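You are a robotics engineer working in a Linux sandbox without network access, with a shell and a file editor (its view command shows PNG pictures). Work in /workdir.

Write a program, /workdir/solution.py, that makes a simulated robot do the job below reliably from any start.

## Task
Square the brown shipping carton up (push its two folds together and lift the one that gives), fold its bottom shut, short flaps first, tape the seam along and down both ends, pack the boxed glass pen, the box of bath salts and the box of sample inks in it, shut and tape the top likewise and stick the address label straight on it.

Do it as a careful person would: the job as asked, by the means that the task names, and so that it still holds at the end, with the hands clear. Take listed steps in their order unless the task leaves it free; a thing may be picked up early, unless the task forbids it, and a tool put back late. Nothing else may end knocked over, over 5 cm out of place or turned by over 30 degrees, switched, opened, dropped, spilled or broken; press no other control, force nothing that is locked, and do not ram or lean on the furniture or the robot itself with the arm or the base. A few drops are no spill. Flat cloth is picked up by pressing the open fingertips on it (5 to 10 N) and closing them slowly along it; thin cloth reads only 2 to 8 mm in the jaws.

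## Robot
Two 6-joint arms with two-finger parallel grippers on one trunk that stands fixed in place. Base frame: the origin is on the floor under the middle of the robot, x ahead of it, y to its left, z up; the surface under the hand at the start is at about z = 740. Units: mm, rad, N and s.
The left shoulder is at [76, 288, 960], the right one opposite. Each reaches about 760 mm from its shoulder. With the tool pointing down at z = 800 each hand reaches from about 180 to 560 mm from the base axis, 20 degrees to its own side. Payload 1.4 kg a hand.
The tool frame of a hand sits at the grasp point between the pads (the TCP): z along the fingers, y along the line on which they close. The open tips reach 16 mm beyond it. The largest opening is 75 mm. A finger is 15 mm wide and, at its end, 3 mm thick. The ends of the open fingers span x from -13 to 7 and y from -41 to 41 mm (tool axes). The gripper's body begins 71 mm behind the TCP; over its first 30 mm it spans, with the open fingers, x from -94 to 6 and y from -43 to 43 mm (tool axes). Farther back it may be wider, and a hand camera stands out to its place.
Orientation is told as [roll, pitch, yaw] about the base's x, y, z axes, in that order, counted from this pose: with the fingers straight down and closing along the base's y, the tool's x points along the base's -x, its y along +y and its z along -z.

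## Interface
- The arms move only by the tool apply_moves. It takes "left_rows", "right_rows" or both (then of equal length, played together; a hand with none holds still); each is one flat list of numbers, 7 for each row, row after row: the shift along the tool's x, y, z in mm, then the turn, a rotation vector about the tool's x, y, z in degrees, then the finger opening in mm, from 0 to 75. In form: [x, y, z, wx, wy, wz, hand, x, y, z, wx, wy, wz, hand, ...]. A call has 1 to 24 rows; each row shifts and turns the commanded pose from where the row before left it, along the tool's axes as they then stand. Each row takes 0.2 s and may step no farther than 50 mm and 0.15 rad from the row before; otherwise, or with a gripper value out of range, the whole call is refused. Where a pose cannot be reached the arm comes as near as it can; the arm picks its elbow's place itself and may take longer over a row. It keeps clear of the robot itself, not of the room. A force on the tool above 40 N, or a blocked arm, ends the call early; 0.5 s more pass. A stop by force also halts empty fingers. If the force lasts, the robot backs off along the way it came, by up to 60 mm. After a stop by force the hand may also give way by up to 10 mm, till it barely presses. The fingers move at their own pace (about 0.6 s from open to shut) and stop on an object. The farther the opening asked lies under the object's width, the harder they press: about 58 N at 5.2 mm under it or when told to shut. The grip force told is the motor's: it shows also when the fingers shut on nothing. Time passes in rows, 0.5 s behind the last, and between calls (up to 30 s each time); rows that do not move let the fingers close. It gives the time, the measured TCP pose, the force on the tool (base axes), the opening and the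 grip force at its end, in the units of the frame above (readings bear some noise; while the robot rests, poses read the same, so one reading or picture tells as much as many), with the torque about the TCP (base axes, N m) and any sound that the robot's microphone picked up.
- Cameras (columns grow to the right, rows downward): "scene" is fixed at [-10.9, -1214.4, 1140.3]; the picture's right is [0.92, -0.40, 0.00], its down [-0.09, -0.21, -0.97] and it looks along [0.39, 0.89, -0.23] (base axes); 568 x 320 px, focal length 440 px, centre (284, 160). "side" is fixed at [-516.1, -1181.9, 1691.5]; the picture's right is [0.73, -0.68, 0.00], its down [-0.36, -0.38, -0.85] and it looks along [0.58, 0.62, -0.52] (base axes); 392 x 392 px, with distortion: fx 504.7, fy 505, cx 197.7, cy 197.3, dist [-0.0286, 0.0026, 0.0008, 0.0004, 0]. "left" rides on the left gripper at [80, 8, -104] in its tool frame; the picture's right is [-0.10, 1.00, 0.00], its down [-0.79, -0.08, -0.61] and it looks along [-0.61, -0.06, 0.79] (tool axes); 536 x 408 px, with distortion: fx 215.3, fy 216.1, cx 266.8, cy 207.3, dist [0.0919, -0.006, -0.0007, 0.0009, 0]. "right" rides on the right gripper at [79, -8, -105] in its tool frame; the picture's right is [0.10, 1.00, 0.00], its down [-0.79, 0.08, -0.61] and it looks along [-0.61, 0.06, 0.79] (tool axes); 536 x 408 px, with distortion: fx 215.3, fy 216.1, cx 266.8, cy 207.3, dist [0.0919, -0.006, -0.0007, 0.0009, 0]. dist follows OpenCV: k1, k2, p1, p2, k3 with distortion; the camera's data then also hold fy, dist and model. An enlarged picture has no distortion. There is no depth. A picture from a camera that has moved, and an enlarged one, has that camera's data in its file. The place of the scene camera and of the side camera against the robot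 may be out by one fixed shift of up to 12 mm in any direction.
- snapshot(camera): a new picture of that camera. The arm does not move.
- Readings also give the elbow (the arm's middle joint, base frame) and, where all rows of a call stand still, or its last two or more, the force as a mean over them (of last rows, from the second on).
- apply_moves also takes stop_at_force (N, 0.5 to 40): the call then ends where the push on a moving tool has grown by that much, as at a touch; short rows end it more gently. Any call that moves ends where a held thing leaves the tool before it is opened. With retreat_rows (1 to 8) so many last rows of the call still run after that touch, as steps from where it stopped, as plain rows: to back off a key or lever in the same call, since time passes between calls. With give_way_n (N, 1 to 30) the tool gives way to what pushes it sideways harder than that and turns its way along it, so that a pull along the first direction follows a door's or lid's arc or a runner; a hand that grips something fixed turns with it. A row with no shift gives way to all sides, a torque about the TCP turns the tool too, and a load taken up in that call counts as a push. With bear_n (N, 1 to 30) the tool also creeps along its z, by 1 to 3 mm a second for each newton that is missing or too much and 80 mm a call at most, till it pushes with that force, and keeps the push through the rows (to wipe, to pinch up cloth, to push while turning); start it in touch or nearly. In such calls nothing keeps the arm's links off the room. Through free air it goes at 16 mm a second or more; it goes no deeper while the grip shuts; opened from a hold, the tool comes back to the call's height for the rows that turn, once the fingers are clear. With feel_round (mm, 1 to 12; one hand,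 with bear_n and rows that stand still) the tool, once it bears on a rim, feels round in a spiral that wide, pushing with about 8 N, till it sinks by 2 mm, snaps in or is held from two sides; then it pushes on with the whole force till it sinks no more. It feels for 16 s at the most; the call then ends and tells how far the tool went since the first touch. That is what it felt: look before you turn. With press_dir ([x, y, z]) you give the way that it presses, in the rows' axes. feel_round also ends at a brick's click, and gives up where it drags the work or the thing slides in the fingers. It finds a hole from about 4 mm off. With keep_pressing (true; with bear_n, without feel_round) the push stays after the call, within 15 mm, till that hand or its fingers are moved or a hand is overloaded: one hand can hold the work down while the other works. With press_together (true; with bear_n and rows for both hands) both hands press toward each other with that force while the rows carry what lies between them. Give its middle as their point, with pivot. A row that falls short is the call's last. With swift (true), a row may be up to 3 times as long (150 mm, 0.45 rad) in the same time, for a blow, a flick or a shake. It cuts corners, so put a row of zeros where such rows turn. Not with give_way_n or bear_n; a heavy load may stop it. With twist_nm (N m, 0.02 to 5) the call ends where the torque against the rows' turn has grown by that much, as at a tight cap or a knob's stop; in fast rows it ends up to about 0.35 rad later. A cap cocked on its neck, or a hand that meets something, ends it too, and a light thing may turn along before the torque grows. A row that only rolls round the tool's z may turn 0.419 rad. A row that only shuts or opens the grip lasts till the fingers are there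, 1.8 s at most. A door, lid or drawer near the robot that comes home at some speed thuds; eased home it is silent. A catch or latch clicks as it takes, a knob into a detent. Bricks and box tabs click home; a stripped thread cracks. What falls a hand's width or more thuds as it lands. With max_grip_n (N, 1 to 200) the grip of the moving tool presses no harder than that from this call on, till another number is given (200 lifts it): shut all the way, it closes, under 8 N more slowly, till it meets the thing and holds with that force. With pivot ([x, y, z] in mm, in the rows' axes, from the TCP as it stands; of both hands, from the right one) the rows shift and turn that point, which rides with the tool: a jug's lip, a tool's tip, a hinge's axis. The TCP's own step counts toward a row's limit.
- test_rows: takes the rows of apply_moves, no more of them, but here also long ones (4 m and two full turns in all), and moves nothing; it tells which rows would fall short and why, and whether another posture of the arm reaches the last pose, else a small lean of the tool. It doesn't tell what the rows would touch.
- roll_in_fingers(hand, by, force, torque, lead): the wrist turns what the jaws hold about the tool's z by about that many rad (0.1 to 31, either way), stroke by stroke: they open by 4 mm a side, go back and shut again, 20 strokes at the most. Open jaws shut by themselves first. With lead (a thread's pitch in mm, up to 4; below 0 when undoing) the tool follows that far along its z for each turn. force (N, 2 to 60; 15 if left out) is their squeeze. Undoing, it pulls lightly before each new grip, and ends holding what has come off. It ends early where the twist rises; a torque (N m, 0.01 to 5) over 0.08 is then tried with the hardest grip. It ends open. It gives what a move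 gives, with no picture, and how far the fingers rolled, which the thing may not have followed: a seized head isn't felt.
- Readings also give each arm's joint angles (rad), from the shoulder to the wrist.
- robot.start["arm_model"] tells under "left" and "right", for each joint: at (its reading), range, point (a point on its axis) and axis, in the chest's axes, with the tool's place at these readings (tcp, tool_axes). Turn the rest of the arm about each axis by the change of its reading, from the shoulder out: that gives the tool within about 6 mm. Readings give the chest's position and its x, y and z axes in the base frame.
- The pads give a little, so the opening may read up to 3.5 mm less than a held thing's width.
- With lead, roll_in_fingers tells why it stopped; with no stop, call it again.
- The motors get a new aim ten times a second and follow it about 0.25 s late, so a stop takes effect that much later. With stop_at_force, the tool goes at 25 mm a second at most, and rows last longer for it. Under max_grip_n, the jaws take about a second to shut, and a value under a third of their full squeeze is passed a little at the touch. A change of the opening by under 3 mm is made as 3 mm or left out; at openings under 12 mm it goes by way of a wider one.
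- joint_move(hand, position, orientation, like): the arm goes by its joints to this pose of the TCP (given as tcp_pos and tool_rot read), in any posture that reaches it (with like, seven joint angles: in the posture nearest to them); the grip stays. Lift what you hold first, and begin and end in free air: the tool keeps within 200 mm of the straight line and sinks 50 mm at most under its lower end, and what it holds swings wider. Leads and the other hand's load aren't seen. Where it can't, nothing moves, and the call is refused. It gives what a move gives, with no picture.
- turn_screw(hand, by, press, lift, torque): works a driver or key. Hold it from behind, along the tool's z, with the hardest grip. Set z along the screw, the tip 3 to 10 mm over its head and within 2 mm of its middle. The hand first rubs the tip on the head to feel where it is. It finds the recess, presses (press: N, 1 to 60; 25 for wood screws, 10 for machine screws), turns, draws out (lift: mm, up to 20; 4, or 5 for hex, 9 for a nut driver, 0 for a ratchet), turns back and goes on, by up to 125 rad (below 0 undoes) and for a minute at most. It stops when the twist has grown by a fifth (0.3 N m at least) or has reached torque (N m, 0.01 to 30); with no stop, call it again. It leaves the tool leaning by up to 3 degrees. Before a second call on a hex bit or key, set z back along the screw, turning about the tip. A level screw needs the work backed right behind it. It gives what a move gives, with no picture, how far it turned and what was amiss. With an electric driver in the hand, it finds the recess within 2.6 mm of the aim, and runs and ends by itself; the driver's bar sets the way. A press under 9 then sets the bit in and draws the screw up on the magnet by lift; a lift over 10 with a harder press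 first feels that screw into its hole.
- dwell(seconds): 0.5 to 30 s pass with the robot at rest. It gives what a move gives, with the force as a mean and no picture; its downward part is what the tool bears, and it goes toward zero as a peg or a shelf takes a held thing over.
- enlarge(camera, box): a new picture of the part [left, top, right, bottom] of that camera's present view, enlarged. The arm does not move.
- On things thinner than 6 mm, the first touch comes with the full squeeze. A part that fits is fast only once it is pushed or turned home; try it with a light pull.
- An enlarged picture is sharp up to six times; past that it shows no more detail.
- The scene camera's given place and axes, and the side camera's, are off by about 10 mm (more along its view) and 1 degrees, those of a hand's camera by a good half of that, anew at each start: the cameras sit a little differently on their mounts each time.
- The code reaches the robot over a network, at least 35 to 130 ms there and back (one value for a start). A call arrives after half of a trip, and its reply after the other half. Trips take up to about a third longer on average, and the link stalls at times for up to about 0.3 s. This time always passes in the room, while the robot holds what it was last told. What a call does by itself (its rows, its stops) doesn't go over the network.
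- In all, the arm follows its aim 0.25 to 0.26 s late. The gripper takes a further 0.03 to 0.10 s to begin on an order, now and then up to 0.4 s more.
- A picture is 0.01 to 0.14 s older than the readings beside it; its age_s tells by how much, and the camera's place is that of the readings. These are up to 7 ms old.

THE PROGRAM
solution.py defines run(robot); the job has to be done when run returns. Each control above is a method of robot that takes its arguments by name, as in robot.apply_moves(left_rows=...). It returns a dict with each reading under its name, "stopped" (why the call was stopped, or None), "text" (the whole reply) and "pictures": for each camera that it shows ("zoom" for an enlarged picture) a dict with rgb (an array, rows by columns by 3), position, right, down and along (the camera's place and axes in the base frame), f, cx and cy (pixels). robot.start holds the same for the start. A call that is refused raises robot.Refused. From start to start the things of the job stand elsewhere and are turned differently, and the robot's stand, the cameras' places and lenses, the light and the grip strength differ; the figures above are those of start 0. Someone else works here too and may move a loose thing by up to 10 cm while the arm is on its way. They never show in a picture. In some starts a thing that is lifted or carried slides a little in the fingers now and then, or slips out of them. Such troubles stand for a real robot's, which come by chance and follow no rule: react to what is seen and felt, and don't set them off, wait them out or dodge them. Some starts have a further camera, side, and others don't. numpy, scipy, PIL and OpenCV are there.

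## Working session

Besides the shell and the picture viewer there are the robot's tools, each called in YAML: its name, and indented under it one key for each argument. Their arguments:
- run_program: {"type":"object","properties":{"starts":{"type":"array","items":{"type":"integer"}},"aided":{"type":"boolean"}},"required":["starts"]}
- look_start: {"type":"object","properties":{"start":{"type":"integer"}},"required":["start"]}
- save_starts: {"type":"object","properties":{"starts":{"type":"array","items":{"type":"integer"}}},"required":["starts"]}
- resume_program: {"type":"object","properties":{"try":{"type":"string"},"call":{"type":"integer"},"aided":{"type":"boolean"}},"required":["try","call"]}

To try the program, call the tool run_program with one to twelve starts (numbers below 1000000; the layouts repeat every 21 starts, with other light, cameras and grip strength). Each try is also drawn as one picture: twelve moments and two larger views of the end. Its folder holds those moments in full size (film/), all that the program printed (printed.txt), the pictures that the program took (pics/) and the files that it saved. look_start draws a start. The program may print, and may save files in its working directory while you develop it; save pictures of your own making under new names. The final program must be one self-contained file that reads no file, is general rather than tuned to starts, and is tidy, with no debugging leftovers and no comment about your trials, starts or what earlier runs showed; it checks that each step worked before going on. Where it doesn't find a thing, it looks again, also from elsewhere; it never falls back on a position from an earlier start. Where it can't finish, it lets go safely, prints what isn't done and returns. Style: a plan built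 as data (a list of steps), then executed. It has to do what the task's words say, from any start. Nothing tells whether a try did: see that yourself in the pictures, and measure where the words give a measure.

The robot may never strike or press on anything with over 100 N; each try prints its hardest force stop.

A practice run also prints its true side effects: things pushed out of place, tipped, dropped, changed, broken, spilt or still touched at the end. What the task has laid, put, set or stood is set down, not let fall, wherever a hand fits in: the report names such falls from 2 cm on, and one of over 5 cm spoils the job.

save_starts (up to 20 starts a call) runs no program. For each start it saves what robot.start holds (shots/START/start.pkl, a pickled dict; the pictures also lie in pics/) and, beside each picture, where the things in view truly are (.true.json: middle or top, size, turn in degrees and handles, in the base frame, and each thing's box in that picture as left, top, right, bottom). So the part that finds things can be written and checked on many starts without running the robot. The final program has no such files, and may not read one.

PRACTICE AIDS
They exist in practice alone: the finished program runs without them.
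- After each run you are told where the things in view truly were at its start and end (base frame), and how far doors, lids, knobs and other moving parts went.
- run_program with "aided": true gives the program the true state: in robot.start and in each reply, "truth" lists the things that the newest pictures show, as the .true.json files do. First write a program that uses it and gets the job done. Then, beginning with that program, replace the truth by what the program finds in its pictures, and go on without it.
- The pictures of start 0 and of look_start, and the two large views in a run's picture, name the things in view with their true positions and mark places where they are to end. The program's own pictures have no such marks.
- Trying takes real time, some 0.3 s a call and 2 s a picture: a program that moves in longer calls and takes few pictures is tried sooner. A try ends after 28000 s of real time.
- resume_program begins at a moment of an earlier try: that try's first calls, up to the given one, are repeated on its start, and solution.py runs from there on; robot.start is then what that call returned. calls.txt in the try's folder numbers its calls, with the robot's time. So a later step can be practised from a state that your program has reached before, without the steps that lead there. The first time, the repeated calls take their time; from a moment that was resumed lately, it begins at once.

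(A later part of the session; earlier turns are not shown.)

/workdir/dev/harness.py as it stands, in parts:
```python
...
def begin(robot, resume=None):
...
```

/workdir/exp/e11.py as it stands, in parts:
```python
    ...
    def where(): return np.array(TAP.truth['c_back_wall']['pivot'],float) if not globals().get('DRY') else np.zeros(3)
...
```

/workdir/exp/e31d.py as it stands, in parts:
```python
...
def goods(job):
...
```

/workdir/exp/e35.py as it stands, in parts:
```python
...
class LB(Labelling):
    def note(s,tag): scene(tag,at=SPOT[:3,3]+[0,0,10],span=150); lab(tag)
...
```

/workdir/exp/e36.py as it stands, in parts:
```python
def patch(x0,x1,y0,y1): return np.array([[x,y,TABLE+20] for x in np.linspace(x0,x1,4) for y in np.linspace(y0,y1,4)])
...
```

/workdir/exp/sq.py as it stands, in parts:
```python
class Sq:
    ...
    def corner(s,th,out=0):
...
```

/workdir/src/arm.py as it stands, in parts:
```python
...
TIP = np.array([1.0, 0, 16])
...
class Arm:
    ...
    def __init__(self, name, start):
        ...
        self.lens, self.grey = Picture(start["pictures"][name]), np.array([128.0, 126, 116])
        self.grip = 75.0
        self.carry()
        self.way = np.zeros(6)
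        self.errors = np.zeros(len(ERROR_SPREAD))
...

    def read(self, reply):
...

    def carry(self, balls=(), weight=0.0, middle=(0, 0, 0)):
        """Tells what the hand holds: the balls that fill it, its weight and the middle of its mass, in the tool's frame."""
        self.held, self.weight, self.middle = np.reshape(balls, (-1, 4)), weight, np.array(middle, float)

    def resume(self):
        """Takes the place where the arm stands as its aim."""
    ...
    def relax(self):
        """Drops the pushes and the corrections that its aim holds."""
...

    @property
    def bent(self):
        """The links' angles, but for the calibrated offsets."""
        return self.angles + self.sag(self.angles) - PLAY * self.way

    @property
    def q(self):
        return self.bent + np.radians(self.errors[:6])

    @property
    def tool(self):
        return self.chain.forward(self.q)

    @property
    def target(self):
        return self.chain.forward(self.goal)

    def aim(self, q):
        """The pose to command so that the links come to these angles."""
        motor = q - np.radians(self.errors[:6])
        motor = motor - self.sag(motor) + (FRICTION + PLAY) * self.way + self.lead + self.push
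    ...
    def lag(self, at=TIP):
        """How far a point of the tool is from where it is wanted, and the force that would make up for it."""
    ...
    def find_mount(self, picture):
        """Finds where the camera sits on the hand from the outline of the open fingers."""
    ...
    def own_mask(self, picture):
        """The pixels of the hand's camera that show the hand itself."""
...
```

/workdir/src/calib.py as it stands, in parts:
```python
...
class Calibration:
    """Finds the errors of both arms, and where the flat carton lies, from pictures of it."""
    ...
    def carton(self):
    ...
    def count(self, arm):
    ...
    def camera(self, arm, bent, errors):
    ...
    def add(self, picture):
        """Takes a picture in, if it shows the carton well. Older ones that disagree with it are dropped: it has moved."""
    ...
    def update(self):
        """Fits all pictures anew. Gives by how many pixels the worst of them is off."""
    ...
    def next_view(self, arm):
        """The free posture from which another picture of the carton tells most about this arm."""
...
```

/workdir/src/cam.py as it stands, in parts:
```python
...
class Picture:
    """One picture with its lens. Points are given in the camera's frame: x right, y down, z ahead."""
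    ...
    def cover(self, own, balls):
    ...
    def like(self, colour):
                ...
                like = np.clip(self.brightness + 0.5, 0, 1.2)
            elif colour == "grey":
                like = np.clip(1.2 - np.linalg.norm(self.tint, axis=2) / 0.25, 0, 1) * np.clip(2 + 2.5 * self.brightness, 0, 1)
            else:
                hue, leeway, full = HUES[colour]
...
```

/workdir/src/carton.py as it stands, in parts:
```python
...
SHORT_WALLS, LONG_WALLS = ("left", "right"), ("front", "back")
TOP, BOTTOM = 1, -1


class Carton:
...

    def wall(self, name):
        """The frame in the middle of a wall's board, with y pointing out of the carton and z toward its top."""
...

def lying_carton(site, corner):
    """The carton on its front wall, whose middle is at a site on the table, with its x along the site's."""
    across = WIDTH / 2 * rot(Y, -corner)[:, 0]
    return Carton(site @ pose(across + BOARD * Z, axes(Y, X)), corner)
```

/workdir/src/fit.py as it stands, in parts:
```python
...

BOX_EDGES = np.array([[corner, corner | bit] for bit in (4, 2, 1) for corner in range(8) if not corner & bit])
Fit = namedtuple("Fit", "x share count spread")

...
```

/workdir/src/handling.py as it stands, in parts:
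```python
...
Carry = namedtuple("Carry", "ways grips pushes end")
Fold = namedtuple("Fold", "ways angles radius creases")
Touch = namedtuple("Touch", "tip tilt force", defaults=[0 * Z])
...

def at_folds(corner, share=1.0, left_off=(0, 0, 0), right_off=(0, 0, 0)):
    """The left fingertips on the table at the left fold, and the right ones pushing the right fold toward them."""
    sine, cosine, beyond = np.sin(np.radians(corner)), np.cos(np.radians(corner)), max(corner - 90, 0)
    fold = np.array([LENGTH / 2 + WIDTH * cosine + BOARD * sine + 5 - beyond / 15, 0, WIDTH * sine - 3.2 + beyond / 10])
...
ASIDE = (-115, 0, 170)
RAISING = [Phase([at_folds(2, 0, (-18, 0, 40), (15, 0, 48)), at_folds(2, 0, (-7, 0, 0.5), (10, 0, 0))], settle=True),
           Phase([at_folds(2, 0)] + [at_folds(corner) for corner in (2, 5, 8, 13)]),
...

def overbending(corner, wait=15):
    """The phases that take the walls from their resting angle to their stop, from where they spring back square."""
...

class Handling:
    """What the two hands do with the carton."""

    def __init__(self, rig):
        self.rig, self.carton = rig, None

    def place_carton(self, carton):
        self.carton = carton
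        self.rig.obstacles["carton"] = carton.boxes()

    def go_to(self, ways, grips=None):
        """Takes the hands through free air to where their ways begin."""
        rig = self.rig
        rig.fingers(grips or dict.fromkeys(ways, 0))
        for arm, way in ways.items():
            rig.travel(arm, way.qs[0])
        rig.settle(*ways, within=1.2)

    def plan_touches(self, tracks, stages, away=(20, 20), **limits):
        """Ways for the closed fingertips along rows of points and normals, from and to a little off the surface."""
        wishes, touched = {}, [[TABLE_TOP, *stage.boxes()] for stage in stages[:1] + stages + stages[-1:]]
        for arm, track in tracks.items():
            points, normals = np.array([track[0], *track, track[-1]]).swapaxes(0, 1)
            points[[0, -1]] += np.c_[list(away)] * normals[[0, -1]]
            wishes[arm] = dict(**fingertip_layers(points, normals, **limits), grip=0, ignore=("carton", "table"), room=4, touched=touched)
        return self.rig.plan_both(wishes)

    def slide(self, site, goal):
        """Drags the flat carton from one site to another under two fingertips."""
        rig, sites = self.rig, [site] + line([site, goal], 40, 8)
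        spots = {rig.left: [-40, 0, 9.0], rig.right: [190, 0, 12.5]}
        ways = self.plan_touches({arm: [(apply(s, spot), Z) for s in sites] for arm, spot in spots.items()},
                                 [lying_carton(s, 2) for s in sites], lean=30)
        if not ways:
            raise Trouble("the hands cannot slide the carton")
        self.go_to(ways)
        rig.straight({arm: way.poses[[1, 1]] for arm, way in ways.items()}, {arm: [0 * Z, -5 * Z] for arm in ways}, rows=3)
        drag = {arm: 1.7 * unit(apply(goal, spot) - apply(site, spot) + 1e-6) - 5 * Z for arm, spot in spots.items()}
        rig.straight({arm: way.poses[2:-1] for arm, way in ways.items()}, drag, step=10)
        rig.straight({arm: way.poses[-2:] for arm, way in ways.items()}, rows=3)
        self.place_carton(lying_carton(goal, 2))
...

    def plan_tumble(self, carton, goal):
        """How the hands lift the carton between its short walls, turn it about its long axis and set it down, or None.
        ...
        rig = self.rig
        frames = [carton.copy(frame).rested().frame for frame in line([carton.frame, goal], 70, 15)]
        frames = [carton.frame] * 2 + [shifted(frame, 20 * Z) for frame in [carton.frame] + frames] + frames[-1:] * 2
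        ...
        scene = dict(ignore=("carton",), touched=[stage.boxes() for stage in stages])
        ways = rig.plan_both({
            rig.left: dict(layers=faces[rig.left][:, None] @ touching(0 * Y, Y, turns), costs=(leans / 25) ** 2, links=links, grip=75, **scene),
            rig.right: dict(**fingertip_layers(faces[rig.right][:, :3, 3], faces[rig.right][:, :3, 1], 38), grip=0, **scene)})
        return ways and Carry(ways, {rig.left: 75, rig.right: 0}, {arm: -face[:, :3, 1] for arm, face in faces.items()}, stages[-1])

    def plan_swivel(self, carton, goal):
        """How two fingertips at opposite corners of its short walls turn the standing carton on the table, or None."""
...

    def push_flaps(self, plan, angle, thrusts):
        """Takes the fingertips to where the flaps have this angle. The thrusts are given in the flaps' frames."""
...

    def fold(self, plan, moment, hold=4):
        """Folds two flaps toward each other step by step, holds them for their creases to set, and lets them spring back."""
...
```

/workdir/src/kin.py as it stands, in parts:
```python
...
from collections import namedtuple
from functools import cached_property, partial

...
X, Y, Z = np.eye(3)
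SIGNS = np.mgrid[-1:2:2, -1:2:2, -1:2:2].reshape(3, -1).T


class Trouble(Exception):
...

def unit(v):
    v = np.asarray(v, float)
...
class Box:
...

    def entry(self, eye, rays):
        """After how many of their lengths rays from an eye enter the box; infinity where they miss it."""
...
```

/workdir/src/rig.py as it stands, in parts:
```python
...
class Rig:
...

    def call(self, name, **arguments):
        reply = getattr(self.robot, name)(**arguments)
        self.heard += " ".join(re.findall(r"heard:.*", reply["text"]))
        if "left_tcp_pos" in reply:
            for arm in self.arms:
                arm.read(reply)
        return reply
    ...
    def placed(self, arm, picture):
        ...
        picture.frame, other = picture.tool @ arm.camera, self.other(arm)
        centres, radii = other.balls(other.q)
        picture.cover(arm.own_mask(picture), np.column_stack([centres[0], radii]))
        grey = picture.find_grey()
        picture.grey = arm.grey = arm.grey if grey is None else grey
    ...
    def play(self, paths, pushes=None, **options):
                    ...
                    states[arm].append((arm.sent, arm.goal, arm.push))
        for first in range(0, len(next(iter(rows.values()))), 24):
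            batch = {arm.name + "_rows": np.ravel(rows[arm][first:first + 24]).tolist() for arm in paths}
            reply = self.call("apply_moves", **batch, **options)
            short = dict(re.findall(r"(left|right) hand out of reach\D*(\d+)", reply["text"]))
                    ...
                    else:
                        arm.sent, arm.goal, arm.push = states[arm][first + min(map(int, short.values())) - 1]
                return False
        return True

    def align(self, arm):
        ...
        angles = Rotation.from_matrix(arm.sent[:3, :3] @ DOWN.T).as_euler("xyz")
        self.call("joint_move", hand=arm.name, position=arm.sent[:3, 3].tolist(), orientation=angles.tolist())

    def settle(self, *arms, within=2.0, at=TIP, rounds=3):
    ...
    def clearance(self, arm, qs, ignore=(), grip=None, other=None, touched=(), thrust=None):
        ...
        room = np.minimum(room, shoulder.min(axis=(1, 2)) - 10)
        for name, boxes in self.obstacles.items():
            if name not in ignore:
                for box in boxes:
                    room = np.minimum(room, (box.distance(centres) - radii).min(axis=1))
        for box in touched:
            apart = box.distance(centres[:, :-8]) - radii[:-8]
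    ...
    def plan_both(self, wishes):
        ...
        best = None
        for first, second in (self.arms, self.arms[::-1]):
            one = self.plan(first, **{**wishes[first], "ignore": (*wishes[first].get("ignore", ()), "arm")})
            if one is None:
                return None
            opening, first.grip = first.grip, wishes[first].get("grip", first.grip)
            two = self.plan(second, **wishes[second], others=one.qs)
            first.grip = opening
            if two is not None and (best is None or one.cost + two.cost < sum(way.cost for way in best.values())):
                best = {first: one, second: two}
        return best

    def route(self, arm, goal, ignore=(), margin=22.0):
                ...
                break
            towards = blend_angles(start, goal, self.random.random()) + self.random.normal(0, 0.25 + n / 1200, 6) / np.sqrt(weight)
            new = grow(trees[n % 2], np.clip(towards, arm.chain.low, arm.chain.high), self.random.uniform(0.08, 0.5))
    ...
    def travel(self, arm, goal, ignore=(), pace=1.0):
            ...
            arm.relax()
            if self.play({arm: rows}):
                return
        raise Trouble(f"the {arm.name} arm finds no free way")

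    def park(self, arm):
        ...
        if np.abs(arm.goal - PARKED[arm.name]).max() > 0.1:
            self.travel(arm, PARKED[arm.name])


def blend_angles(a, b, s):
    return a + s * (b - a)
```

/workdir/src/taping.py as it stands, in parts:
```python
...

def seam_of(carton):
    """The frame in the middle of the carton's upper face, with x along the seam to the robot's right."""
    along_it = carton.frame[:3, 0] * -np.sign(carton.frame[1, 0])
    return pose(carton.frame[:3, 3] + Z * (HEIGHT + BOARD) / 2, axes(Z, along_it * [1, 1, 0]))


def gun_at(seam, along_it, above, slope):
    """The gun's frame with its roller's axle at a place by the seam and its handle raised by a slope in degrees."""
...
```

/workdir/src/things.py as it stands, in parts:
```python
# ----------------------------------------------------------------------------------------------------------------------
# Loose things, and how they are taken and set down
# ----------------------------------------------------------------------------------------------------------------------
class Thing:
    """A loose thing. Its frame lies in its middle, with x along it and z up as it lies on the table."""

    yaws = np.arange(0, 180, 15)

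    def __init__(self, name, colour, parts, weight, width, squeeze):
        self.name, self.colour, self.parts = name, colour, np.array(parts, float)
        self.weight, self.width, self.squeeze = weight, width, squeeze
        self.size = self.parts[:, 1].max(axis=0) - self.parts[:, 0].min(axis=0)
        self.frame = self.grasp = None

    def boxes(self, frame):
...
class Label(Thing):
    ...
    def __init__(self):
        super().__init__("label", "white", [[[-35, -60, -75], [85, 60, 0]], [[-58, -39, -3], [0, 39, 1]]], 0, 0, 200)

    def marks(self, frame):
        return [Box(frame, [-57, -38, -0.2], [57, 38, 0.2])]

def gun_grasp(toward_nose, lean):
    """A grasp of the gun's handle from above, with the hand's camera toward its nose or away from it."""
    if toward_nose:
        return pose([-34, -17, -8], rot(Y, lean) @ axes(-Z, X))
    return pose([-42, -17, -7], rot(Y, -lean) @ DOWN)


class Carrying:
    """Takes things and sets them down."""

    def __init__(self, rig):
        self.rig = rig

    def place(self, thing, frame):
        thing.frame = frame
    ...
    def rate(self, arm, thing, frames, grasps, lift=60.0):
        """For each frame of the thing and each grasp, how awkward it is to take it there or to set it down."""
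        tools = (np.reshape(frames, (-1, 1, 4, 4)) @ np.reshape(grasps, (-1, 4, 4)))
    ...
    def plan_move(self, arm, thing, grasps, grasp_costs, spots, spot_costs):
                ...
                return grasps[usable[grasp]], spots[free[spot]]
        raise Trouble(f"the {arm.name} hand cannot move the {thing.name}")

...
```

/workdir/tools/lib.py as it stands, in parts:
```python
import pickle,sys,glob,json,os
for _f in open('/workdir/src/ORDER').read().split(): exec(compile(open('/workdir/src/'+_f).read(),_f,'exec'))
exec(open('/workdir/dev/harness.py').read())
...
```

```bash
cd /workdir && cp -r src src_old_056 && python3 - <<'P'
import re
def sub(f,a,b,n=1):
    s=open('src/'+f).read(); assert s.count(a)>=1,(f,a); open('src/'+f,'w').write(s.replace(a,b) if n==0 else s.replace(a,b,n))
sub('kin.py','from functools import cached_property, partial','from contextlib import contextmanager\nfrom functools import cached_property, partial')
sub('kin.py','''def unit(v):''','''def first(results, what):
    """The first of these results that is not None."""
    for result in results:
        if result is not None:
            return result
    raise Trouble(what)


def unit(v):''')
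sub('kin.py','''SIGNS = np.mgrid[-1:2:2, -1:2:2, -1:2:2].reshape(3, -1).T
''','''SIGNS = np.mgrid[-1:2:2, -1:2:2, -1:2:2].reshape(3, -1).T
BOX_EDGES = np.array([[corner, corner | bit] for bit in (4, 2, 1) for corner in range(8) if not corner & bit])
''')
sub('fit.py','''BOX_EDGES = np.array([[corner, corner | bit] for bit in (4, 2, 1) for corner in range(8) if not corner & bit])
''','')
sub('kin.py','''    def entry(self, eye, rays):''','''    def skeleton(self):
        """Points along its edges."""
        return np.linspace(*self.corners()[BOX_EDGES.T], 7).reshape(-1, 3)

    def entry(self, eye, rays):''')
sub('cam.py','''            elif colour == "grey":
                like = np.clip(1.2 - np.linalg.norm(self.tint, axis=2) / 0.25, 0, 1) * np.clip(2 + 2.5 * self.brightness, 0, 1)
''','''            elif colour == "black":
                like = np.clip(-self.brightness, 0, 1) * np.clip(2 - np.linalg.norm(self.tint, axis=2) / 0.25, 0, 1)
            elif colour == "grey":
                like = np.clip(1.2 - np.linalg.norm(self.tint, axis=2) / 0.25, 0, 1) * np.clip(2 + 2.5 * self.brightness, 0, 1)
''')
# rig
sub('rig.py','''        reply = getattr(self.robot, name)(**arguments)
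''','''        try:
            reply = getattr(self.robot, name)(**arguments)
        except self.robot.Refused as refusal:
            raise Trouble(f"the robot refused {name}: {refusal}") from refusal
''')
sub('rig.py','''        centres, radii = other.balls(other.q)
        picture.cover(arm.own_mask(picture), np.column_stack([centres[0], radii]))
''','''        ours, theirs = (np.column_stack([centres[0], radii]) for centres, radii in (arm.balls(arm.q), other.balls(other.q)))
        picture.cover(arm.own_mask(picture), np.vstack([ours[:9], theirs]))
''')
sub('rig.py','''        for first in range(0, len(next(iter(rows.values()))), 24):
            batch = {arm.name + "_rows": np.ravel(rows[arm][first:first + 24]).tolist() for arm in paths}
''','''        for done in range(0, len(next(iter(rows.values()))), 24):
            batch = {arm.name + "_rows": np.ravel(rows[arm][done:done + 24]).tolist() for arm in paths}
''')
sub('rig.py','''states[arm][first + min(map(int, short.values())) - 1]
                return False
        return True
''','''states[arm][done + min(map(int, short.values())) - 1]
            if any(arm.weight and arm.width < 10 for arm in paths):
                raise Trouble("a hand has lost what it held")
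            if reply["stopped"] or short:
                return False
        return True
''')
sub('rig.py','''        self.call("joint_move", hand=arm.name, position=arm.sent[:3, 3].tolist(), orientation=angles.tolist())
''','''        self.call("joint_move", hand=arm.name, position=arm.sent[:3, 3].tolist(), orientation=angles.tolist(),
                  like=np.insert(arm.angles, 2, 0).tolist())
''')
sub('rig.py','''        for first, second in (self.arms, self.arms[::-1]):
            one = self.plan(first, **{**wishes[first], "ignore": (*wishes[first].get("ignore", ()), "arm")})
            if one is None:
                return None
            opening, first.grip = first.grip, wishes[first].get("grip", first.grip)
            two = self.plan(second, **wishes[second], others=one.qs)
            first.grip = opening
            if two is not None and (best is None or one.cost + two.cost < sum(way.cost for way in best.values())):
                best = {first: one, second: two}
        return best
''','''        for leader, follower in (self.arms, self.arms[::-1]):
            one = self.plan(leader, **{**wishes[leader], "ignore": (*wishes[leader].get("ignore", ()), "arm")})
            if one is None:
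                return None
            with leader.supposing(grip=wishes[leader]["grip"]):
                two = self.plan(follower, **wishes[follower], others=one.qs)
            if two is not None and (best is None or one.cost + two.cost < sum(way.cost for way in best.values())):
                best = {leader: one, follower: two}
        return best
''')
sub('rig.py','''            towards = blend_angles(start, goal, self.random.random()) + self.random.normal''','''            towards = start + (goal - start) * self.random.random() + self.random.normal''')
sub('rig.py','''            self.travel(arm, PARKED[arm.name])


def blend_angles(a, b, s):
    return a + s * (b - a)
''','''            self.travel(arm, PARKED[arm.name])

    def gather(self, goals):
        """Takes the arms to their joint angles, first the one that the other leaves more room for."""
        def room(arm):
            return between(arm.balls(joint_line(arm.goal, goals[arm])), self.other(arm).balls(self.other(arm).goal)).min()
        order = sorted(goals, key=room, reverse=True)
        if len(order) > 1 and room(order[0]) < 35:
            self.park(order[1])
        for arm in order:
            self.travel(arm, goals[arm])

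    def withdraw(self, arm):
        """Ends all pushing, and backs the hand off from what it may touch."""
        arm.goal = arm.q
        arm.relax()
        self.play({arm: [arm.goal] * 2})
        if self.clearance(arm, arm.goal)[0] < 20:
            back = -arm.target[:3, 2]
            ways = [line([arm.target, shifted(arm.target, 45 * unit(way))], 15) for way in (back, back + Z, Z, back + 0.3 * Z + arm.side * Y)]
            ways = [qs for qs in map(arm.follow, ways) if qs is not None]
            if ways:
                self.play({arm: max(ways, key=lambda qs: self.clearance(arm, qs).sum())})
''')
sub('arm.py','''    def resume(self):''','''    @contextmanager
    def supposing(self, **state):
        """For planning, lets the arm be in another state for a while."""
        before = {name: getattr(self, name) for name in state}
        vars(self).update(state)
        try:
            yield
        finally:
            vars(self).update(before)

    def resume(self):''')
sub('arm.py','''        self.grip = 75.0
        self.carry()
''','''        self.grip = 75.0
        self.unload()
''')
sub('arm.py','''    def carry(self, balls=(), weight=0.0, middle=(0, 0, 0)):
        """Tells what the hand holds: the balls that fill it, its weight and the middle of its mass, in the tool's frame."""
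        self.held, self.weight, self.middle = np.reshape(balls, (-1, 4)), weight, np.array(middle, float)
''','''    def unload(self):
        """The hand holds nothing. A load has balls that fill it, a weight and a middle, in the tool's frame."""
        self.held, self.weight, self.middle = np.zeros((0, 4)), 0.0, np.zeros(3)
''')
# carton
sub('carton.py','TOP, BOTTOM = 1, -1\n','TOP, SIDE, BOTTOM = 1, 0, -1\n')
sub('carton.py','''    def wall(self, name):''','''    @property
    def up(self):
        """What is uppermost: its top, a side or its bottom."""
        return int(round(self.frame[2, 2]))

    @property
    def site(self):
        """Where its middle is, and how far its length is turned from the robot's right."""
        return np.array([*self.frame[:2, 3], wrap(heading(self.frame[:, 0]) + 90)])

    def at(self, site, up=None):
        """The same carton at another site, or with another part uppermost."""
        up = self.up if up is None else up
        return self.copy(flat(*site) @ pose(r=axes(up * Z if up else X, -Y))).rested()

    def folded(self, walls, end, angle):
        """The same carton with the flaps of these walls at an angle."""
        return Carton(self.frame, self.corner, {**self.flaps, **{(wall, end): angle for wall in walls}})

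    def wall(self, name):''')
sub('carton.py','''def lying_carton(site, corner):
    """The carton on its front wall, whose middle is at a site on the table, with its x along the site's."""
    across = WIDTH / 2 * rot(Y, -corner)[:, 0]
    return Carton(site @ pose(across + BOARD * Z, axes(Y, X)), corner)
''','''def lying_carton(bed, corner):
    """The carton on its front wall, whose middle is at a frame on the table, with its x along the frame's."""
    across = WIDTH / 2 * rot(Y, -corner)[:, 0]
    return Carton(bed @ pose(across + BOARD * Z, axes(Y, X)), corner)


def bed_of(carton):
    """The frame on the table under the middle of the lying carton's front wall."""
    return flat(*apply(carton.frame, rot(Z, -carton.corner)[:, 0] * -WIDTH / 2)[:2], carton.site[2] - 90)


def seam_of(carton):
    """The frame in the middle of the standing carton's upper face, with x along the seam to the robot's right."""
    return flat(*carton.site[:2], carton.site[2] - 90, carton.frame[2, 3] + (HEIGHT + BOARD) / 2)
''')
sub('taping.py','''def seam_of(carton):
    """The frame in the middle of the carton's upper face, with x along the seam to the robot's right."""
    along_it = carton.frame[:3, 0] * -np.sign(carton.frame[1, 0])
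    return pose(carton.frame[:3, 3] + Z * (HEIGHT + BOARD) / 2, axes(Z, along_it * [1, 1, 0]))


''','')
P
grep -n "carry(" src/*.py
```

```text
src/handling.py:188:    def carry(self, plan, force=7.0):
src/packing.py:49:    arm.carry()
src/things.py:151:        arm.carry(moved(inv(grasp), thing.balls()), thing.weight, inv(grasp)[:3, 3])
src/things.py:159:        arm.carry()
```

```bash
cd /workdir && python3 - <<'P'
s=open('src/things.py').read()
s=s[:s.index('def gun_grasp')].rstrip()+'\n'
s=s.replace("# Loose things, and how they are taken and set down","# Loose things")
s=s.replace('''        self.name, self.colour, self.parts = name, colour, np.array(parts, float)
        self.weight, self.width, self.squeeze = weight, width, squeeze
        self.size = self.parts[:, 1].max(axis=0) - self.parts[:, 0].min(axis=0)
        self.frame = self.grasp = None
''','''        self.name, self.colour, self.cue, self.parts = name, colour, colour, np.array(parts, float)
        self.weight, self.width, self.squeeze = weight, width, squeeze
        self.size = self.parts[:, 1].max(axis=0) - self.parts[:, 0].min(axis=0)
        self.frame = self.grasp = self.home = None
''')
s=s.replace('''[[-58, -39, -3], [0, 39, 1]]], 0, 0, 200)
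''','''[[-58, -39, -3], [0, 39, 1]]], 0, 0, 200)
        self.cue = "black"
''')
s=s.replace('''    """A loose thing. Its frame lies in its middle, with x along it and z up as it lies on the table."""''','''    """A loose thing. Its frame lies in its middle, with x along it and z up as it lies on the table.

    It is sought near patches of the colour of its cue. Its grasp is the pose of the tool that holds it, in its frame."""''')
s+='''

def gun_grasp(toward_nose, lean):
    """A grasp of the gun's handle from above, with the hand's camera toward its nose or away from it."""
    if toward_nose:
        return pose([-34, -17, -8], rot(Y, lean) @ axes(-Z, X))
    return pose([-42, -17, -7], rot(Y, -lean) @ DOWN)


def box_grasp(thing, flipped=False, lean=0.0, roll=0.0, off_centre=0.0):
    """A grasp across a box from above, with the hand's camera toward its x or, flipped, away from it."""
    turned = rot(Z, 180 * flipped)
    return pose(turned @ [off_centre, 0, thing.size[2] / 2 - 5 - abs(lean) / 6], turned @ rot(X, roll) @ rot(Y, lean) @ axes(-Z, X))
'''
open('src/things.py','w').write(s)
P
cat > src/sight.py <<'E'
# ----------------------------------------------------------------------------------------------------------------------
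# Finding things in pictures
# ----------------------------------------------------------------------------------------------------------------------

TABLE_SIZE = np.array([700.0, 1300])
AREAS = [("left", (250, 550), (-50, 420)), ("left", (450, 780), (-120, 380)), ("right", (250, 600), (-780, -420)),
         ("right", (450, 800), (-780, -250)), ("right", (250, 700), (-450, 0))]


def line_contrast(pictures, frames, length):
    """For each frame, how clearly a straight edge runs along its y on the table."""
    points = frames[:, None] @ np.array([[side, y, 0, 1] for side in (-6, 6) for y in np.linspace(0, length, 60)])[..., None]
    points, total = points[..., :3, 0].reshape(len(frames), 2, -1, 3), np.zeros(len(frames))
    for picture in pictures:
        pixels, shown = picture.pixels(points), picture.shows(points).all(axis=1)
        for channel in np.moveaxis(np.log(cv2.blur(picture.colour, (3, 3))), -1, 0):
            steps = np.clip(np.diff(sample(channel, pixels), axis=1)[:, 0], -0.1, 0.1)
            total += np.abs((steps * shown).sum(axis=1))
    return total


def table_top(corner):
    return [Box(corner, [0, 0, -1], [*TABLE_SIZE, 0])]


def find_table(pictures):
    """The frame at the table's near right corner."""
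    rough = sweep(pictures[1::2], "grey", table_top, [flat(280, -920, yaw) for yaw in (-2, 0, 2)], 165, 15)
    fronts = np.array([flat(rough[0, 3] + x, 0, yaw) @ pose(-900 * Y) for x in np.arange(-40, 41, 4) for yaw in np.arange(-4, 4.1, 0.8)])
    front = fronts[line_contrast(pictures, fronts, 1200).argmax()]
    corners = np.array([front @ pose(Y * y) for y in np.arange(-160, 161, 5)])
    sides = sum(line_contrast(pictures, corners @ flat(0, y, -90, 0), 600) for y in (0, TABLE_SIZE[1]))
    return corners[sides.argmax()]


def board_face(frame):
    return [Box(frame @ pose(r=rot(Y, 28)), [0, -210, 0], [3, 210, 300])]


def find_board(pictures, table):
    """The frame in the middle of the foot of the board with the instructions, or None."""
    frames = [nudged(table, [450, TABLE_SIZE[1] / 2, yaw]) for yaw in (-6, 0, 6)]
    frame = sweep(pictures[::2], "white", board_face, frames, 180, 15)
    fit = fit_outline(pictures, "white", lambda x: board_face(nudged(frame, x)), [15, 15, 5], searches=(12, 6, 3))
    return nudged(frame, fit.x) if fit.share > 0.5 and fit.count > 100 else None


def best_views(pictures, points, count=2):
    """The pictures that show most of these points from nearest."""
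    def worth(picture):
        return picture.shows(points).mean() ** 2 / np.linalg.norm(points.mean(axis=0) - picture.frame[:3, 3])
    return [picture for picture in sorted(pictures, key=worth, reverse=True)[:count] if worth(picture) > 0]


def refined(thing, pictures, frame, others=()):
    """Where a thing lies that is expected within 15 mm of a frame, or None."""
    pictures = best_views(pictures, np.vstack([box.corners() for box in thing.marks(frame)[-2:]]))
    if not pictures:
        return None
    frame = sweep(pictures, thing.colour, thing.marks, [nudged(frame, [0, 0, yaw]) for yaw in (0, -5, 5, -10, 10)], 12, 4)
    fit = fit_outline(pictures, thing.colour, lambda x: thing.marks(nudged(frame, x)), [15, 15, 10], [*others, *thing.shades(frame)])
    return nudged(frame, fit.x) if fit.share > 0.72 and fit.count > 20 and fit.spread.max() < 2.5 else None


def found_near(thing, pictures, frame, reach, others=()):
    """Where a thing lies that may be turned in any way, within so many mm of a frame, or None."""
    views = best_views(pictures, frame[:3, 3] + SIGNS * [reach, reach, 0], 3)
    frame = sweep(views, thing.colour, thing.marks, [nudged(frame, [0, 0, yaw]) for yaw in thing.yaws], reach, 10)
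    return refined(thing, pictures, frame, others)


def patches(picture, colour, height):
    """The patches of a colour in a picture, as their numbers of pixels and their middles at a height."""
    _, _, stats, middles = cv2.connectedComponentsWithStats(((picture.like(colour) > 0.6) & ~picture.hidden).astype(np.uint8))
    return [(area, picture.on_plane(middle, height)[0]) for area, middle in zip(stats[1:, cv2.CC_STAT_AREA], middles[1:]) if area > 60]


def varied(carton, x):
    """The carton shifted on the table, turned, sheared and with its flaps bent, by the numbers in x."""
    result = carton.copy(corner=carton.corner + x[3]).at(carton.site + x[:3])
    result.flaps = {flap: angle + by for (flap, angle), by in zip(carton.flaps.items(), x[4:])}
    return result


def fit_carton(pictures, carton, others):
    """Lays the carton's outline on pictures. Gives the carton and the fit."""
    loose = 4.0 if carton.corner > 8 else 0.1
    spread = [15, 15, 6, 2 * loose, *(loose if angle < 70 else 0.1 for angle in carton.flaps.values())]
    fit = fit_outline(pictures, "card", lambda x: varied(carton, x).boxes(), spread, others)
    return varied(carton, fit.x), fit


def flap_angle(pictures, carton, flap):
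    """The angle at which the free edges of a flap lie best on edges in the pictures."""
    angles, half = np.arange(-20, 111, 1.5), (WIDTH if flap[0] in SHORT_WALLS else LENGTH) / 2 - 3
    rim = np.array([[x, 0, FLAP] for x in np.linspace(6 - half, half - 6, 14)])
    others, scores = [box for name, box in carton.panels().items() if name != flap], np.zeros(len(angles))
    points = np.array([apply(carton.flap(*flap, angle), rim + np.multiply.outer([-4, 3], Z)[:, None]) for angle in angles])
    for picture in pictures:
        eye = picture.frame[:3, 3]
        shown = picture.shows(points).all(axis=1) & ~np.any([box.entry(eye, points[:, 0] - eye) < 0.98 for box in others], axis=0)
        steps = np.diff(sample(picture.brightness, picture.pixels(points)), axis=1)[:, 0]
        scores += np.abs((np.clip(steps, -0.2, 0.2) * shown).sum(axis=1))
    return angles[gaussian_filter1d(scores, 1).argmax()]


class Sight:
    """Finds the things on the table, and the carton, with the hands' cameras."""

    def __init__(self, rig):
        self.rig, self.table = rig, None

    def on_table(self, points, margin=0.0):
        local = apply(inv(self.table), points)[..., :2]
        return ((local > margin) & (local < TABLE_SIZE - margin)).all(axis=-1)

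    def place(self, thing, frame):
        thing.frame = frame
        self.rig.obstacles[thing.name] = thing.boxes(frame)

    def scan(self, hand, xs, ys):
        """A picture of a part of the table."""
        points = np.array([[x, y, TABLE + 20] for x in np.linspace(*xs, 4) for y in np.linspace(*ys, 4)])
        return self.rig.watch(getattr(self.rig, hand), points, (280, 480), (45, 90))

    def spot(self, thing, pictures):
        """Searches pictures for a thing anywhere on the table. Gives its frame, or None."""
        found = [patch for picture in pictures for patch in patches(picture, thing.cue, TABLE + 0.7 * thing.size[2])]
        tried = []
        for _, near in sorted(found, key=lambda patch: -patch[0]):
            if len(tried) < 5 and self.on_table(near, -30) and all(np.linalg.norm(near - place) > 50 for place in tried):
                tried.append(near)
                frame = found_near(thing, pictures, thing.lying(*near[:2], 0), max(0.35 * thing.size[0], 50), self.rig.besides(thing.name))
                if frame is not None:
                    return frame
        return None

    def search(self, thing, pictures=()):
        """Finds a thing in these pictures or else in new ones, first of the place where it was."""
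        areas = AREAS * 2
        if thing.frame is not None:
            x, y = thing.frame[:2, 3]
            areas = [("left" if y > -100 else "right", (x - 130, x + 130), (y - 130, y + 130))] * 2 + AREAS
        frame = self.spot(thing, pictures)
        if frame is None:
            frame = first((self.spot(thing, [self.scan(*area)]) for area in areas), f"the {thing.name} is not found")
        self.place(thing, frame)

    def relook(self, arm, thing):
        """Looks at a thing from where the hand is. Tells whether it lies where it was thought to."""
        before, pictures = thing.frame, [self.rig.look(arm)]
        frame = refined(thing, pictures, before, self.rig.besides(thing.name))
        if frame is None:
            self.search(thing, pictures)
        else:
            self.place(thing, frame)
        distance, angle = gap(before, thing.frame)
        return frame is not None and distance < 7 and angle < 5

    def grasp_of(self, arm, thing):
        """How the hand holds a thing now: it may have slid in the fingers."""
        picture = self.rig.look(arm)
        frames = [picture.tool @ pose(r=rot(Y, angle)) @ inv(thing.grasp) for angle in (0, -6, 6, -12, 12, -20, 20)]
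        frame = sweep([picture], thing.colour, thing.marks, frames, 21, 3, picture.tool[:3, [0, 2]].T)
        held = inv(picture.tool) @ frame

        def slid(x):
            return picture.tool @ twist(x) @ held
        fit = fit_outline([picture], thing.colour, lambda x: thing.marks(slid(x)), [4, 1, 4, 1, 3, 1], thing.shades(frame))
        return inv(twist(fit.x) @ held) if fit.share > 0.7 and fit.count > 12 else thing.grasp

    def carton_in(self, pictures, guesses):
        """The carton as these pictures show it, or None. It is taken to be much like one of the guesses."""
        others, best = self.rig.besides("carton"), (0.7, None)
        for reach, step, yaws in ((20, 5, range(-6, 7, 3)), (140, 14, range(-42, 43, 7))):
            for guess in guesses:
                frames = [guess.at(guess.site + [0, 0, yaw]).frame for yaw in yaws]
                frame = sweep(pictures, "card", lambda frame: guess.copy(frame).boxes(), frames, reach, step)
                carton, fit = fit_carton(pictures, guess.copy(frame), others)
                if fit.count > 60 and fit.share > best[0]:
                    best = fit.share, carton
                if best[0] > 0.88:
                    break
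            if best[1]:
                return best[1]
        return None

    def measure(self, guesses, flaps=()):
        """Finds the carton, and the angles of these flaps, in a picture of each hand's camera."""
        for farther in (0, 50, 110):
            pictures = [self.rig.watch(arm, guesses[0].corners(), (290 + farther, 400 + farther), (40, 75)) for arm in self.rig.arms]
            carton = self.carton_in(pictures, guesses)
            if carton:
                carton.flaps.update({flap: flap_angle(pictures, carton, flap) for flap in flaps})
                return carton
        raise Trouble("the carton is not found")

    def taped(self, carton):
        """Whether tape runs along the whole seam and down both ends."""
        seam, seen = seam_of(carton), []
        for arm in self.rig.arms:
            end = -arm.side * (LENGTH / 2 + BOARD)
            stations = np.array([[x, 0, 0] for x in np.linspace(0, 0.92 * end, 6)] + [[end, 0, -z] for z in (10, 18, 26)])
            points = apply(seam, stations + np.multiply.outer([-12, 12, -40, 40], Y)[:, None])
            bearing = heading(seam[:3, 0] * end)
            picture = self.rig.watch(arm, points.reshape(-1, 3), (190, 330), (25, 60), (bearing - 55, bearing + 55))
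            strength = sample(np.linalg.norm(picture.tint, axis=2), picture.pixels(points))
            seen.append((strength[:2].mean(axis=0) > strength[2:].min(axis=0) + 0.1)[picture.shows(points).all(axis=0)])
        return np.concatenate(seen).mean() > 0.9

    def inside(self, arm, thing, carton):
        """Whether a thing shows through the carton's opening."""
        picture, mouth = self.rig.look(arm), seam_of(carton)
        v, u = np.nonzero((picture.like(thing.colour) > 0.5) & ~picture.hidden)
        if len(u) < 150:
            return False
        places = apply(inv(mouth), picture.on_plane(np.column_stack([u, v]), thing.frame[2, 3] + thing.size[2] / 2))
        return (np.abs(places[:, :2]) < [LENGTH / 2, WIDTH / 2]).all(axis=1).sum() > 150
E
cat > src/carrying.py <<'E'
# ----------------------------------------------------------------------------------------------------------------------
# Taking things and setting them down
# ----------------------------------------------------------------------------------------------------------------------

HOVER = 60 * Z


def load_of(thing, grasp):
    return dict(held=moved(inv(grasp), thing.balls()), weight=thing.weight, middle=inv(grasp)[:3, 3])


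class Carrying:
    """Takes things and sets them down."""

    def __init__(self, rig, sight):
        self.rig, self.sight, self.loads = rig, sight, {}

    def rate(self, arm, thing, frames, grasps, spare=16):
        """For each frame of the thing and each grasp, how awkward it is to take it there or to set it down."""
        tools = np.reshape(frames, (-1, 1, 4, 4)) @ np.reshape(grasps, (-1, 4, 4))
        costs = np.zeros(tools.shape[:2])
        for above in (0 * Z, HOVER):
            qs, slack = arm.chain.inverse(pose(above) @ tools)
            free = np.full(len(qs), -1.0)
            if (slack > 0).any():
                free[slack > 0] = self.rig.clearance(arm, qs[slack > 0], (thing.name, "table", "arm"), min(thing.width + spare, 75))
            costs += np.where(free > 2, 60 * np.maximum(0.3 - slack, 0) ** 2 + 0.01 * np.maximum(25 - free, 0) ** 2, np.inf).reshape(costs.shape)
        return costs

    def plan_move(self, arm, thing, grasps, grasp_costs, spots, spot_costs):
        """The best grasp with which to take the thing to one of these spots, and that spot; or None."""
        here = self.rate(arm, thing, thing.frame, grasps)[0] + grasp_costs
        usable = np.argsort(here)[:min(np.isfinite(here).sum(), 16)]
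        balls, spots = thing.balls(), np.array(spots)
        centres = balls[:, :3] @ spots[:, :3, :3].transpose(0, 2, 1) + spots[:, None, :3, 3]
        room = np.min([(box.distance(centres) - balls[:, 3]).min(axis=1) for box in self.rig.besides(thing.name) + TRUNK], axis=0)
        good = (room > 10) & self.sight.on_table(spots[:, :3, 3], 50) & (self.sight.on_table(centres, 5).mean(axis=1) > 0.75)
        spot_costs = np.where(good, spot_costs + 0.005 * np.maximum(45 - room, 0) ** 2, np.inf)
        free = np.argsort(spot_costs)[:min(np.isfinite(spot_costs).sum(), 600)]
        if not len(usable) or not len(free):
            return None
        costs = self.rate(arm, thing, spots[free], np.array(grasps)[usable]) + here[usable] + spot_costs[free, None]
        spot, grasp = np.unravel_index(costs.argmin(), costs.shape)
        return (grasps[usable[grasp]], spots[free[spot]]) if np.isfinite(costs.min()) else None

    def hover(self, arm, thing, grasp):
        """Takes the open hand over the thing, and follows it till two looks agree on where it lies."""
        rig = self.rig
        for _ in range(5):
            spare = first((spare if np.isfinite(self.rate(arm, thing, thing.frame, grasp, spare)) else None for spare in (34, 24, 16)),
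                          f"the {thing.name} no longer lies as the grasp needs it")
            rig.fingers({arm: min(thing.width + spare, 75)})
            rig.travel(arm, pose(HOVER) @ thing.frame @ grasp)
            rig.settle(arm)
            if self.sight.relook(arm, thing):
                return
        raise Trouble(f"the {thing.name} does not stay where it is seen")

    def take(self, arm, thing, grasp):
        rig = self.rig
        rig.park(rig.other(arm))
        self.hover(arm, thing, grasp)
        at, opening = thing.frame @ grasp, arm.grip
        thing.home = thing.frame if thing.home is None else thing.home
        rig.straight({arm: [shifted(at, 0.7 * HOVER), shifted(at, 12 * Z)]}, step=15)
        if rig.settle(arm):
            rig.straight({arm: at}, rows=2)
            rig.settle(arm, within=1.5)
            rig.fingers({arm: 0}, max_grip_n=thing.squeeze)
            rig.fingers({arm: 0})
        if arm.grip or abs(arm.width + 1 - thing.width) > 5:
            rig.fingers({arm: opening}, max_grip_n=200)
            rig.straight({arm: shifted(at, HOVER)})
            self.sight.relook(arm, thing)
            raise Trouble(f"the hand has missed the {thing.name}")
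        self.hold(arm, thing, inv(thing.frame) @ arm.tool)
        rig.straight({arm: shifted(at, HOVER)}, step=12)

    def hold(self, arm, thing, grasp):
        self.loads[arm], thing.grasp = thing, grasp
        self.rig.obstacles.pop(thing.name, None)
        vars(arm).update(load_of(thing, grasp))

    def regard(self, arm):
        """Looks how the hand holds its load now."""
        self.hold(arm, self.loads[arm], self.sight.grasp_of(arm, self.loads[arm]))

    def let_go(self, arm, spare):
        arm.unload()
        arm.relax()
        self.rig.fingers({arm: min(self.loads.pop(arm).width + spare, 75)}, max_grip_n=200)

    def set_down(self, arm, frame):
        rig, thing = self.rig, self.loads[arm]
        rig.travel(arm, pose(HOVER) @ frame @ thing.grasp)
        self.regard(arm)
        at = frame @ thing.grasp
        rig.straight({arm: [shifted(at, 0.8 * HOVER), shifted(at, 8 * Z)]}, step=15)
        rig.settle(arm)
        rig.straight({arm: at}, {arm: -(thing.weight + 1) * Z}, rows=4, at=arm.middle)
        self.let_go(arm, 20)
        self.sight.place(thing, frame)
        rig.straight({arm: shifted(at, HOVER)}, step=15)
        self.sight.relook(arm, thing)

    def move(self, arm, thing, *choices):
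        """Takes a thing to one of many spots. The choices are the arguments of plan_move."""
        grasp, spot = first([self.plan_move(arm, thing, *choices)], f"the {arm.name} hand cannot move the {thing.name}")
        self.take(arm, thing, grasp)
        self.set_down(arm, spot)

    def put_back(self, arm):
        """Sets down what the hand holds where it took it, or finds it if it has slipped out."""
        thing = self.loads[arm]
        if arm.width > 10:
            self.set_down(arm, thing.frame)
        else:
            self.let_go(arm, 75)
            thing.frame = thing.lying(*arm.tool[:2, 3], 0)
            self.sight.search(thing)
E
python3 - <<'P'
def sub(f,a,b,n=1):
    s=open('/workdir/src/'+f).read(); assert s.count(a)>=1,(f,a); open('/workdir/src/'+f,'w').write(s.replace(a,b) if n==0 else s.replace(a,b,n))
sub('rig.py','''    def call(self, name''','''    def besides(self, *names):
        """The boxes of all obstacles but these."""
        return [box for name, boxes in self.obstacles.items() if name not in names for box in boxes]

    def call(self, name''')
sub('rig.py','''        for name, boxes in self.obstacles.items():
            if name not in ignore:
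                for box in boxes:
                    room = np.minimum(room, (box.distance(centres) - radii).min(axis=1))
''','''        for box in self.besides(*ignore):
            room = np.minimum(room, (box.distance(centres) - radii).min(axis=1))
''')
sub('rig.py','''            if self.play({arm: rows}):
                return
''','''            if self.play({arm: rows}):
                return
            self.withdraw(arm)
''')
s=open('/workdir/src/handling.py').read()
a=s.index('RAISING = ['); b=s.index('def overbending')
s=s[:a]+'''

def raising(corner):
    """The phases that push the two folds together until the walls lean past upright, and let them spring back."""
    def beyond(*angles):
        return [at_folds(max(angle, corner)) for angle in angles]
    return [Phase([at_folds(corner, 0, (-18, 0, 40), (15, 0, 48)), at_folds(corner, 0, (-7, 0, 0.5), (10, 0, 0))], settle=True),
            Phase([at_folds(corner, 0)] + beyond(2, 5, 8, 13)),
            Phase(beyond(19, 24, 30, 42, 54)),
            Phase(beyond(66, 78, 90, 100, 108, 116), wait=12),
            Phase([at_folds(104, 0), at_folds(90, 0), at_folds(76, 0), at_folds(62, 0, right_off=(10, 0, 0)),
                   at_folds(62, 0, right_off=(15, 0, 50))])]


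'''+s[b:]
a=s.index('class Handling:'); b=s.index('    def plan_tumble')
s=s[:a]+'''class Handling:
    """What the two hands do with the carton."""

    def __init__(self, rig):
        self.rig, self.carton, self.guesses, self.bent = rig, None, [], []

    def place_carton(self, carton):
        self.carton = carton
        self.rig.obstacles["carton"] = carton.boxes()

    def expect(self, carton, *alternatives, bent=()):
        """Notes what the carton should be like after the next action, what else it may be like, and which flaps are bent."""
        self.guesses, self.bent = [carton, self.carton, *alternatives], bent

    def has_room(self, stages):
        """Whether the carton keeps clear of all other things in these stages."""
        points = np.vstack([box.skeleton() for stage in stages for box in stage.boxes()])
        points = np.vstack([points] + [points * [1, 1, 0] + Z * (TABLE + height) for height in (15, 74)])
        return all(box.distance(points).min() > 12 for box in self.rig.besides("carton"))

    def go_to(self, ways, grips=None):
        """Takes the hands through free air to where their ways begin."""
        self.rig.fingers(grips or dict.fromkeys(ways, 0))
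        self.rig.gather({arm: way.qs[0] for arm, way in ways.items()})
        self.rig.settle(*ways, within=1.2)
        self.note("arrived")

    def plan_touches(self, tracks, stages, away=(20, 20), **limits):
        """Ways for the closed fingertips along rows of points and normals, from and to a little off the surface."""
        wishes, touched = {}, [[TABLE_TOP, *stage.boxes()] for stage in stages[:1] + stages + stages[-1:]]
        for arm, track in tracks.items():
            points, normals = np.array([track[0], *track, track[-1]]).swapaxes(0, 1)
            points[[0, -1]] += np.c_[list(away)] * normals[[0, -1]]
            wishes[arm] = dict(**fingertip_layers(points, normals, **limits), grip=0, ignore=("carton", "table"), room=4, touched=touched)
        return self.rig.plan_both(wishes)

    def plan_slide(self, carton, goal):
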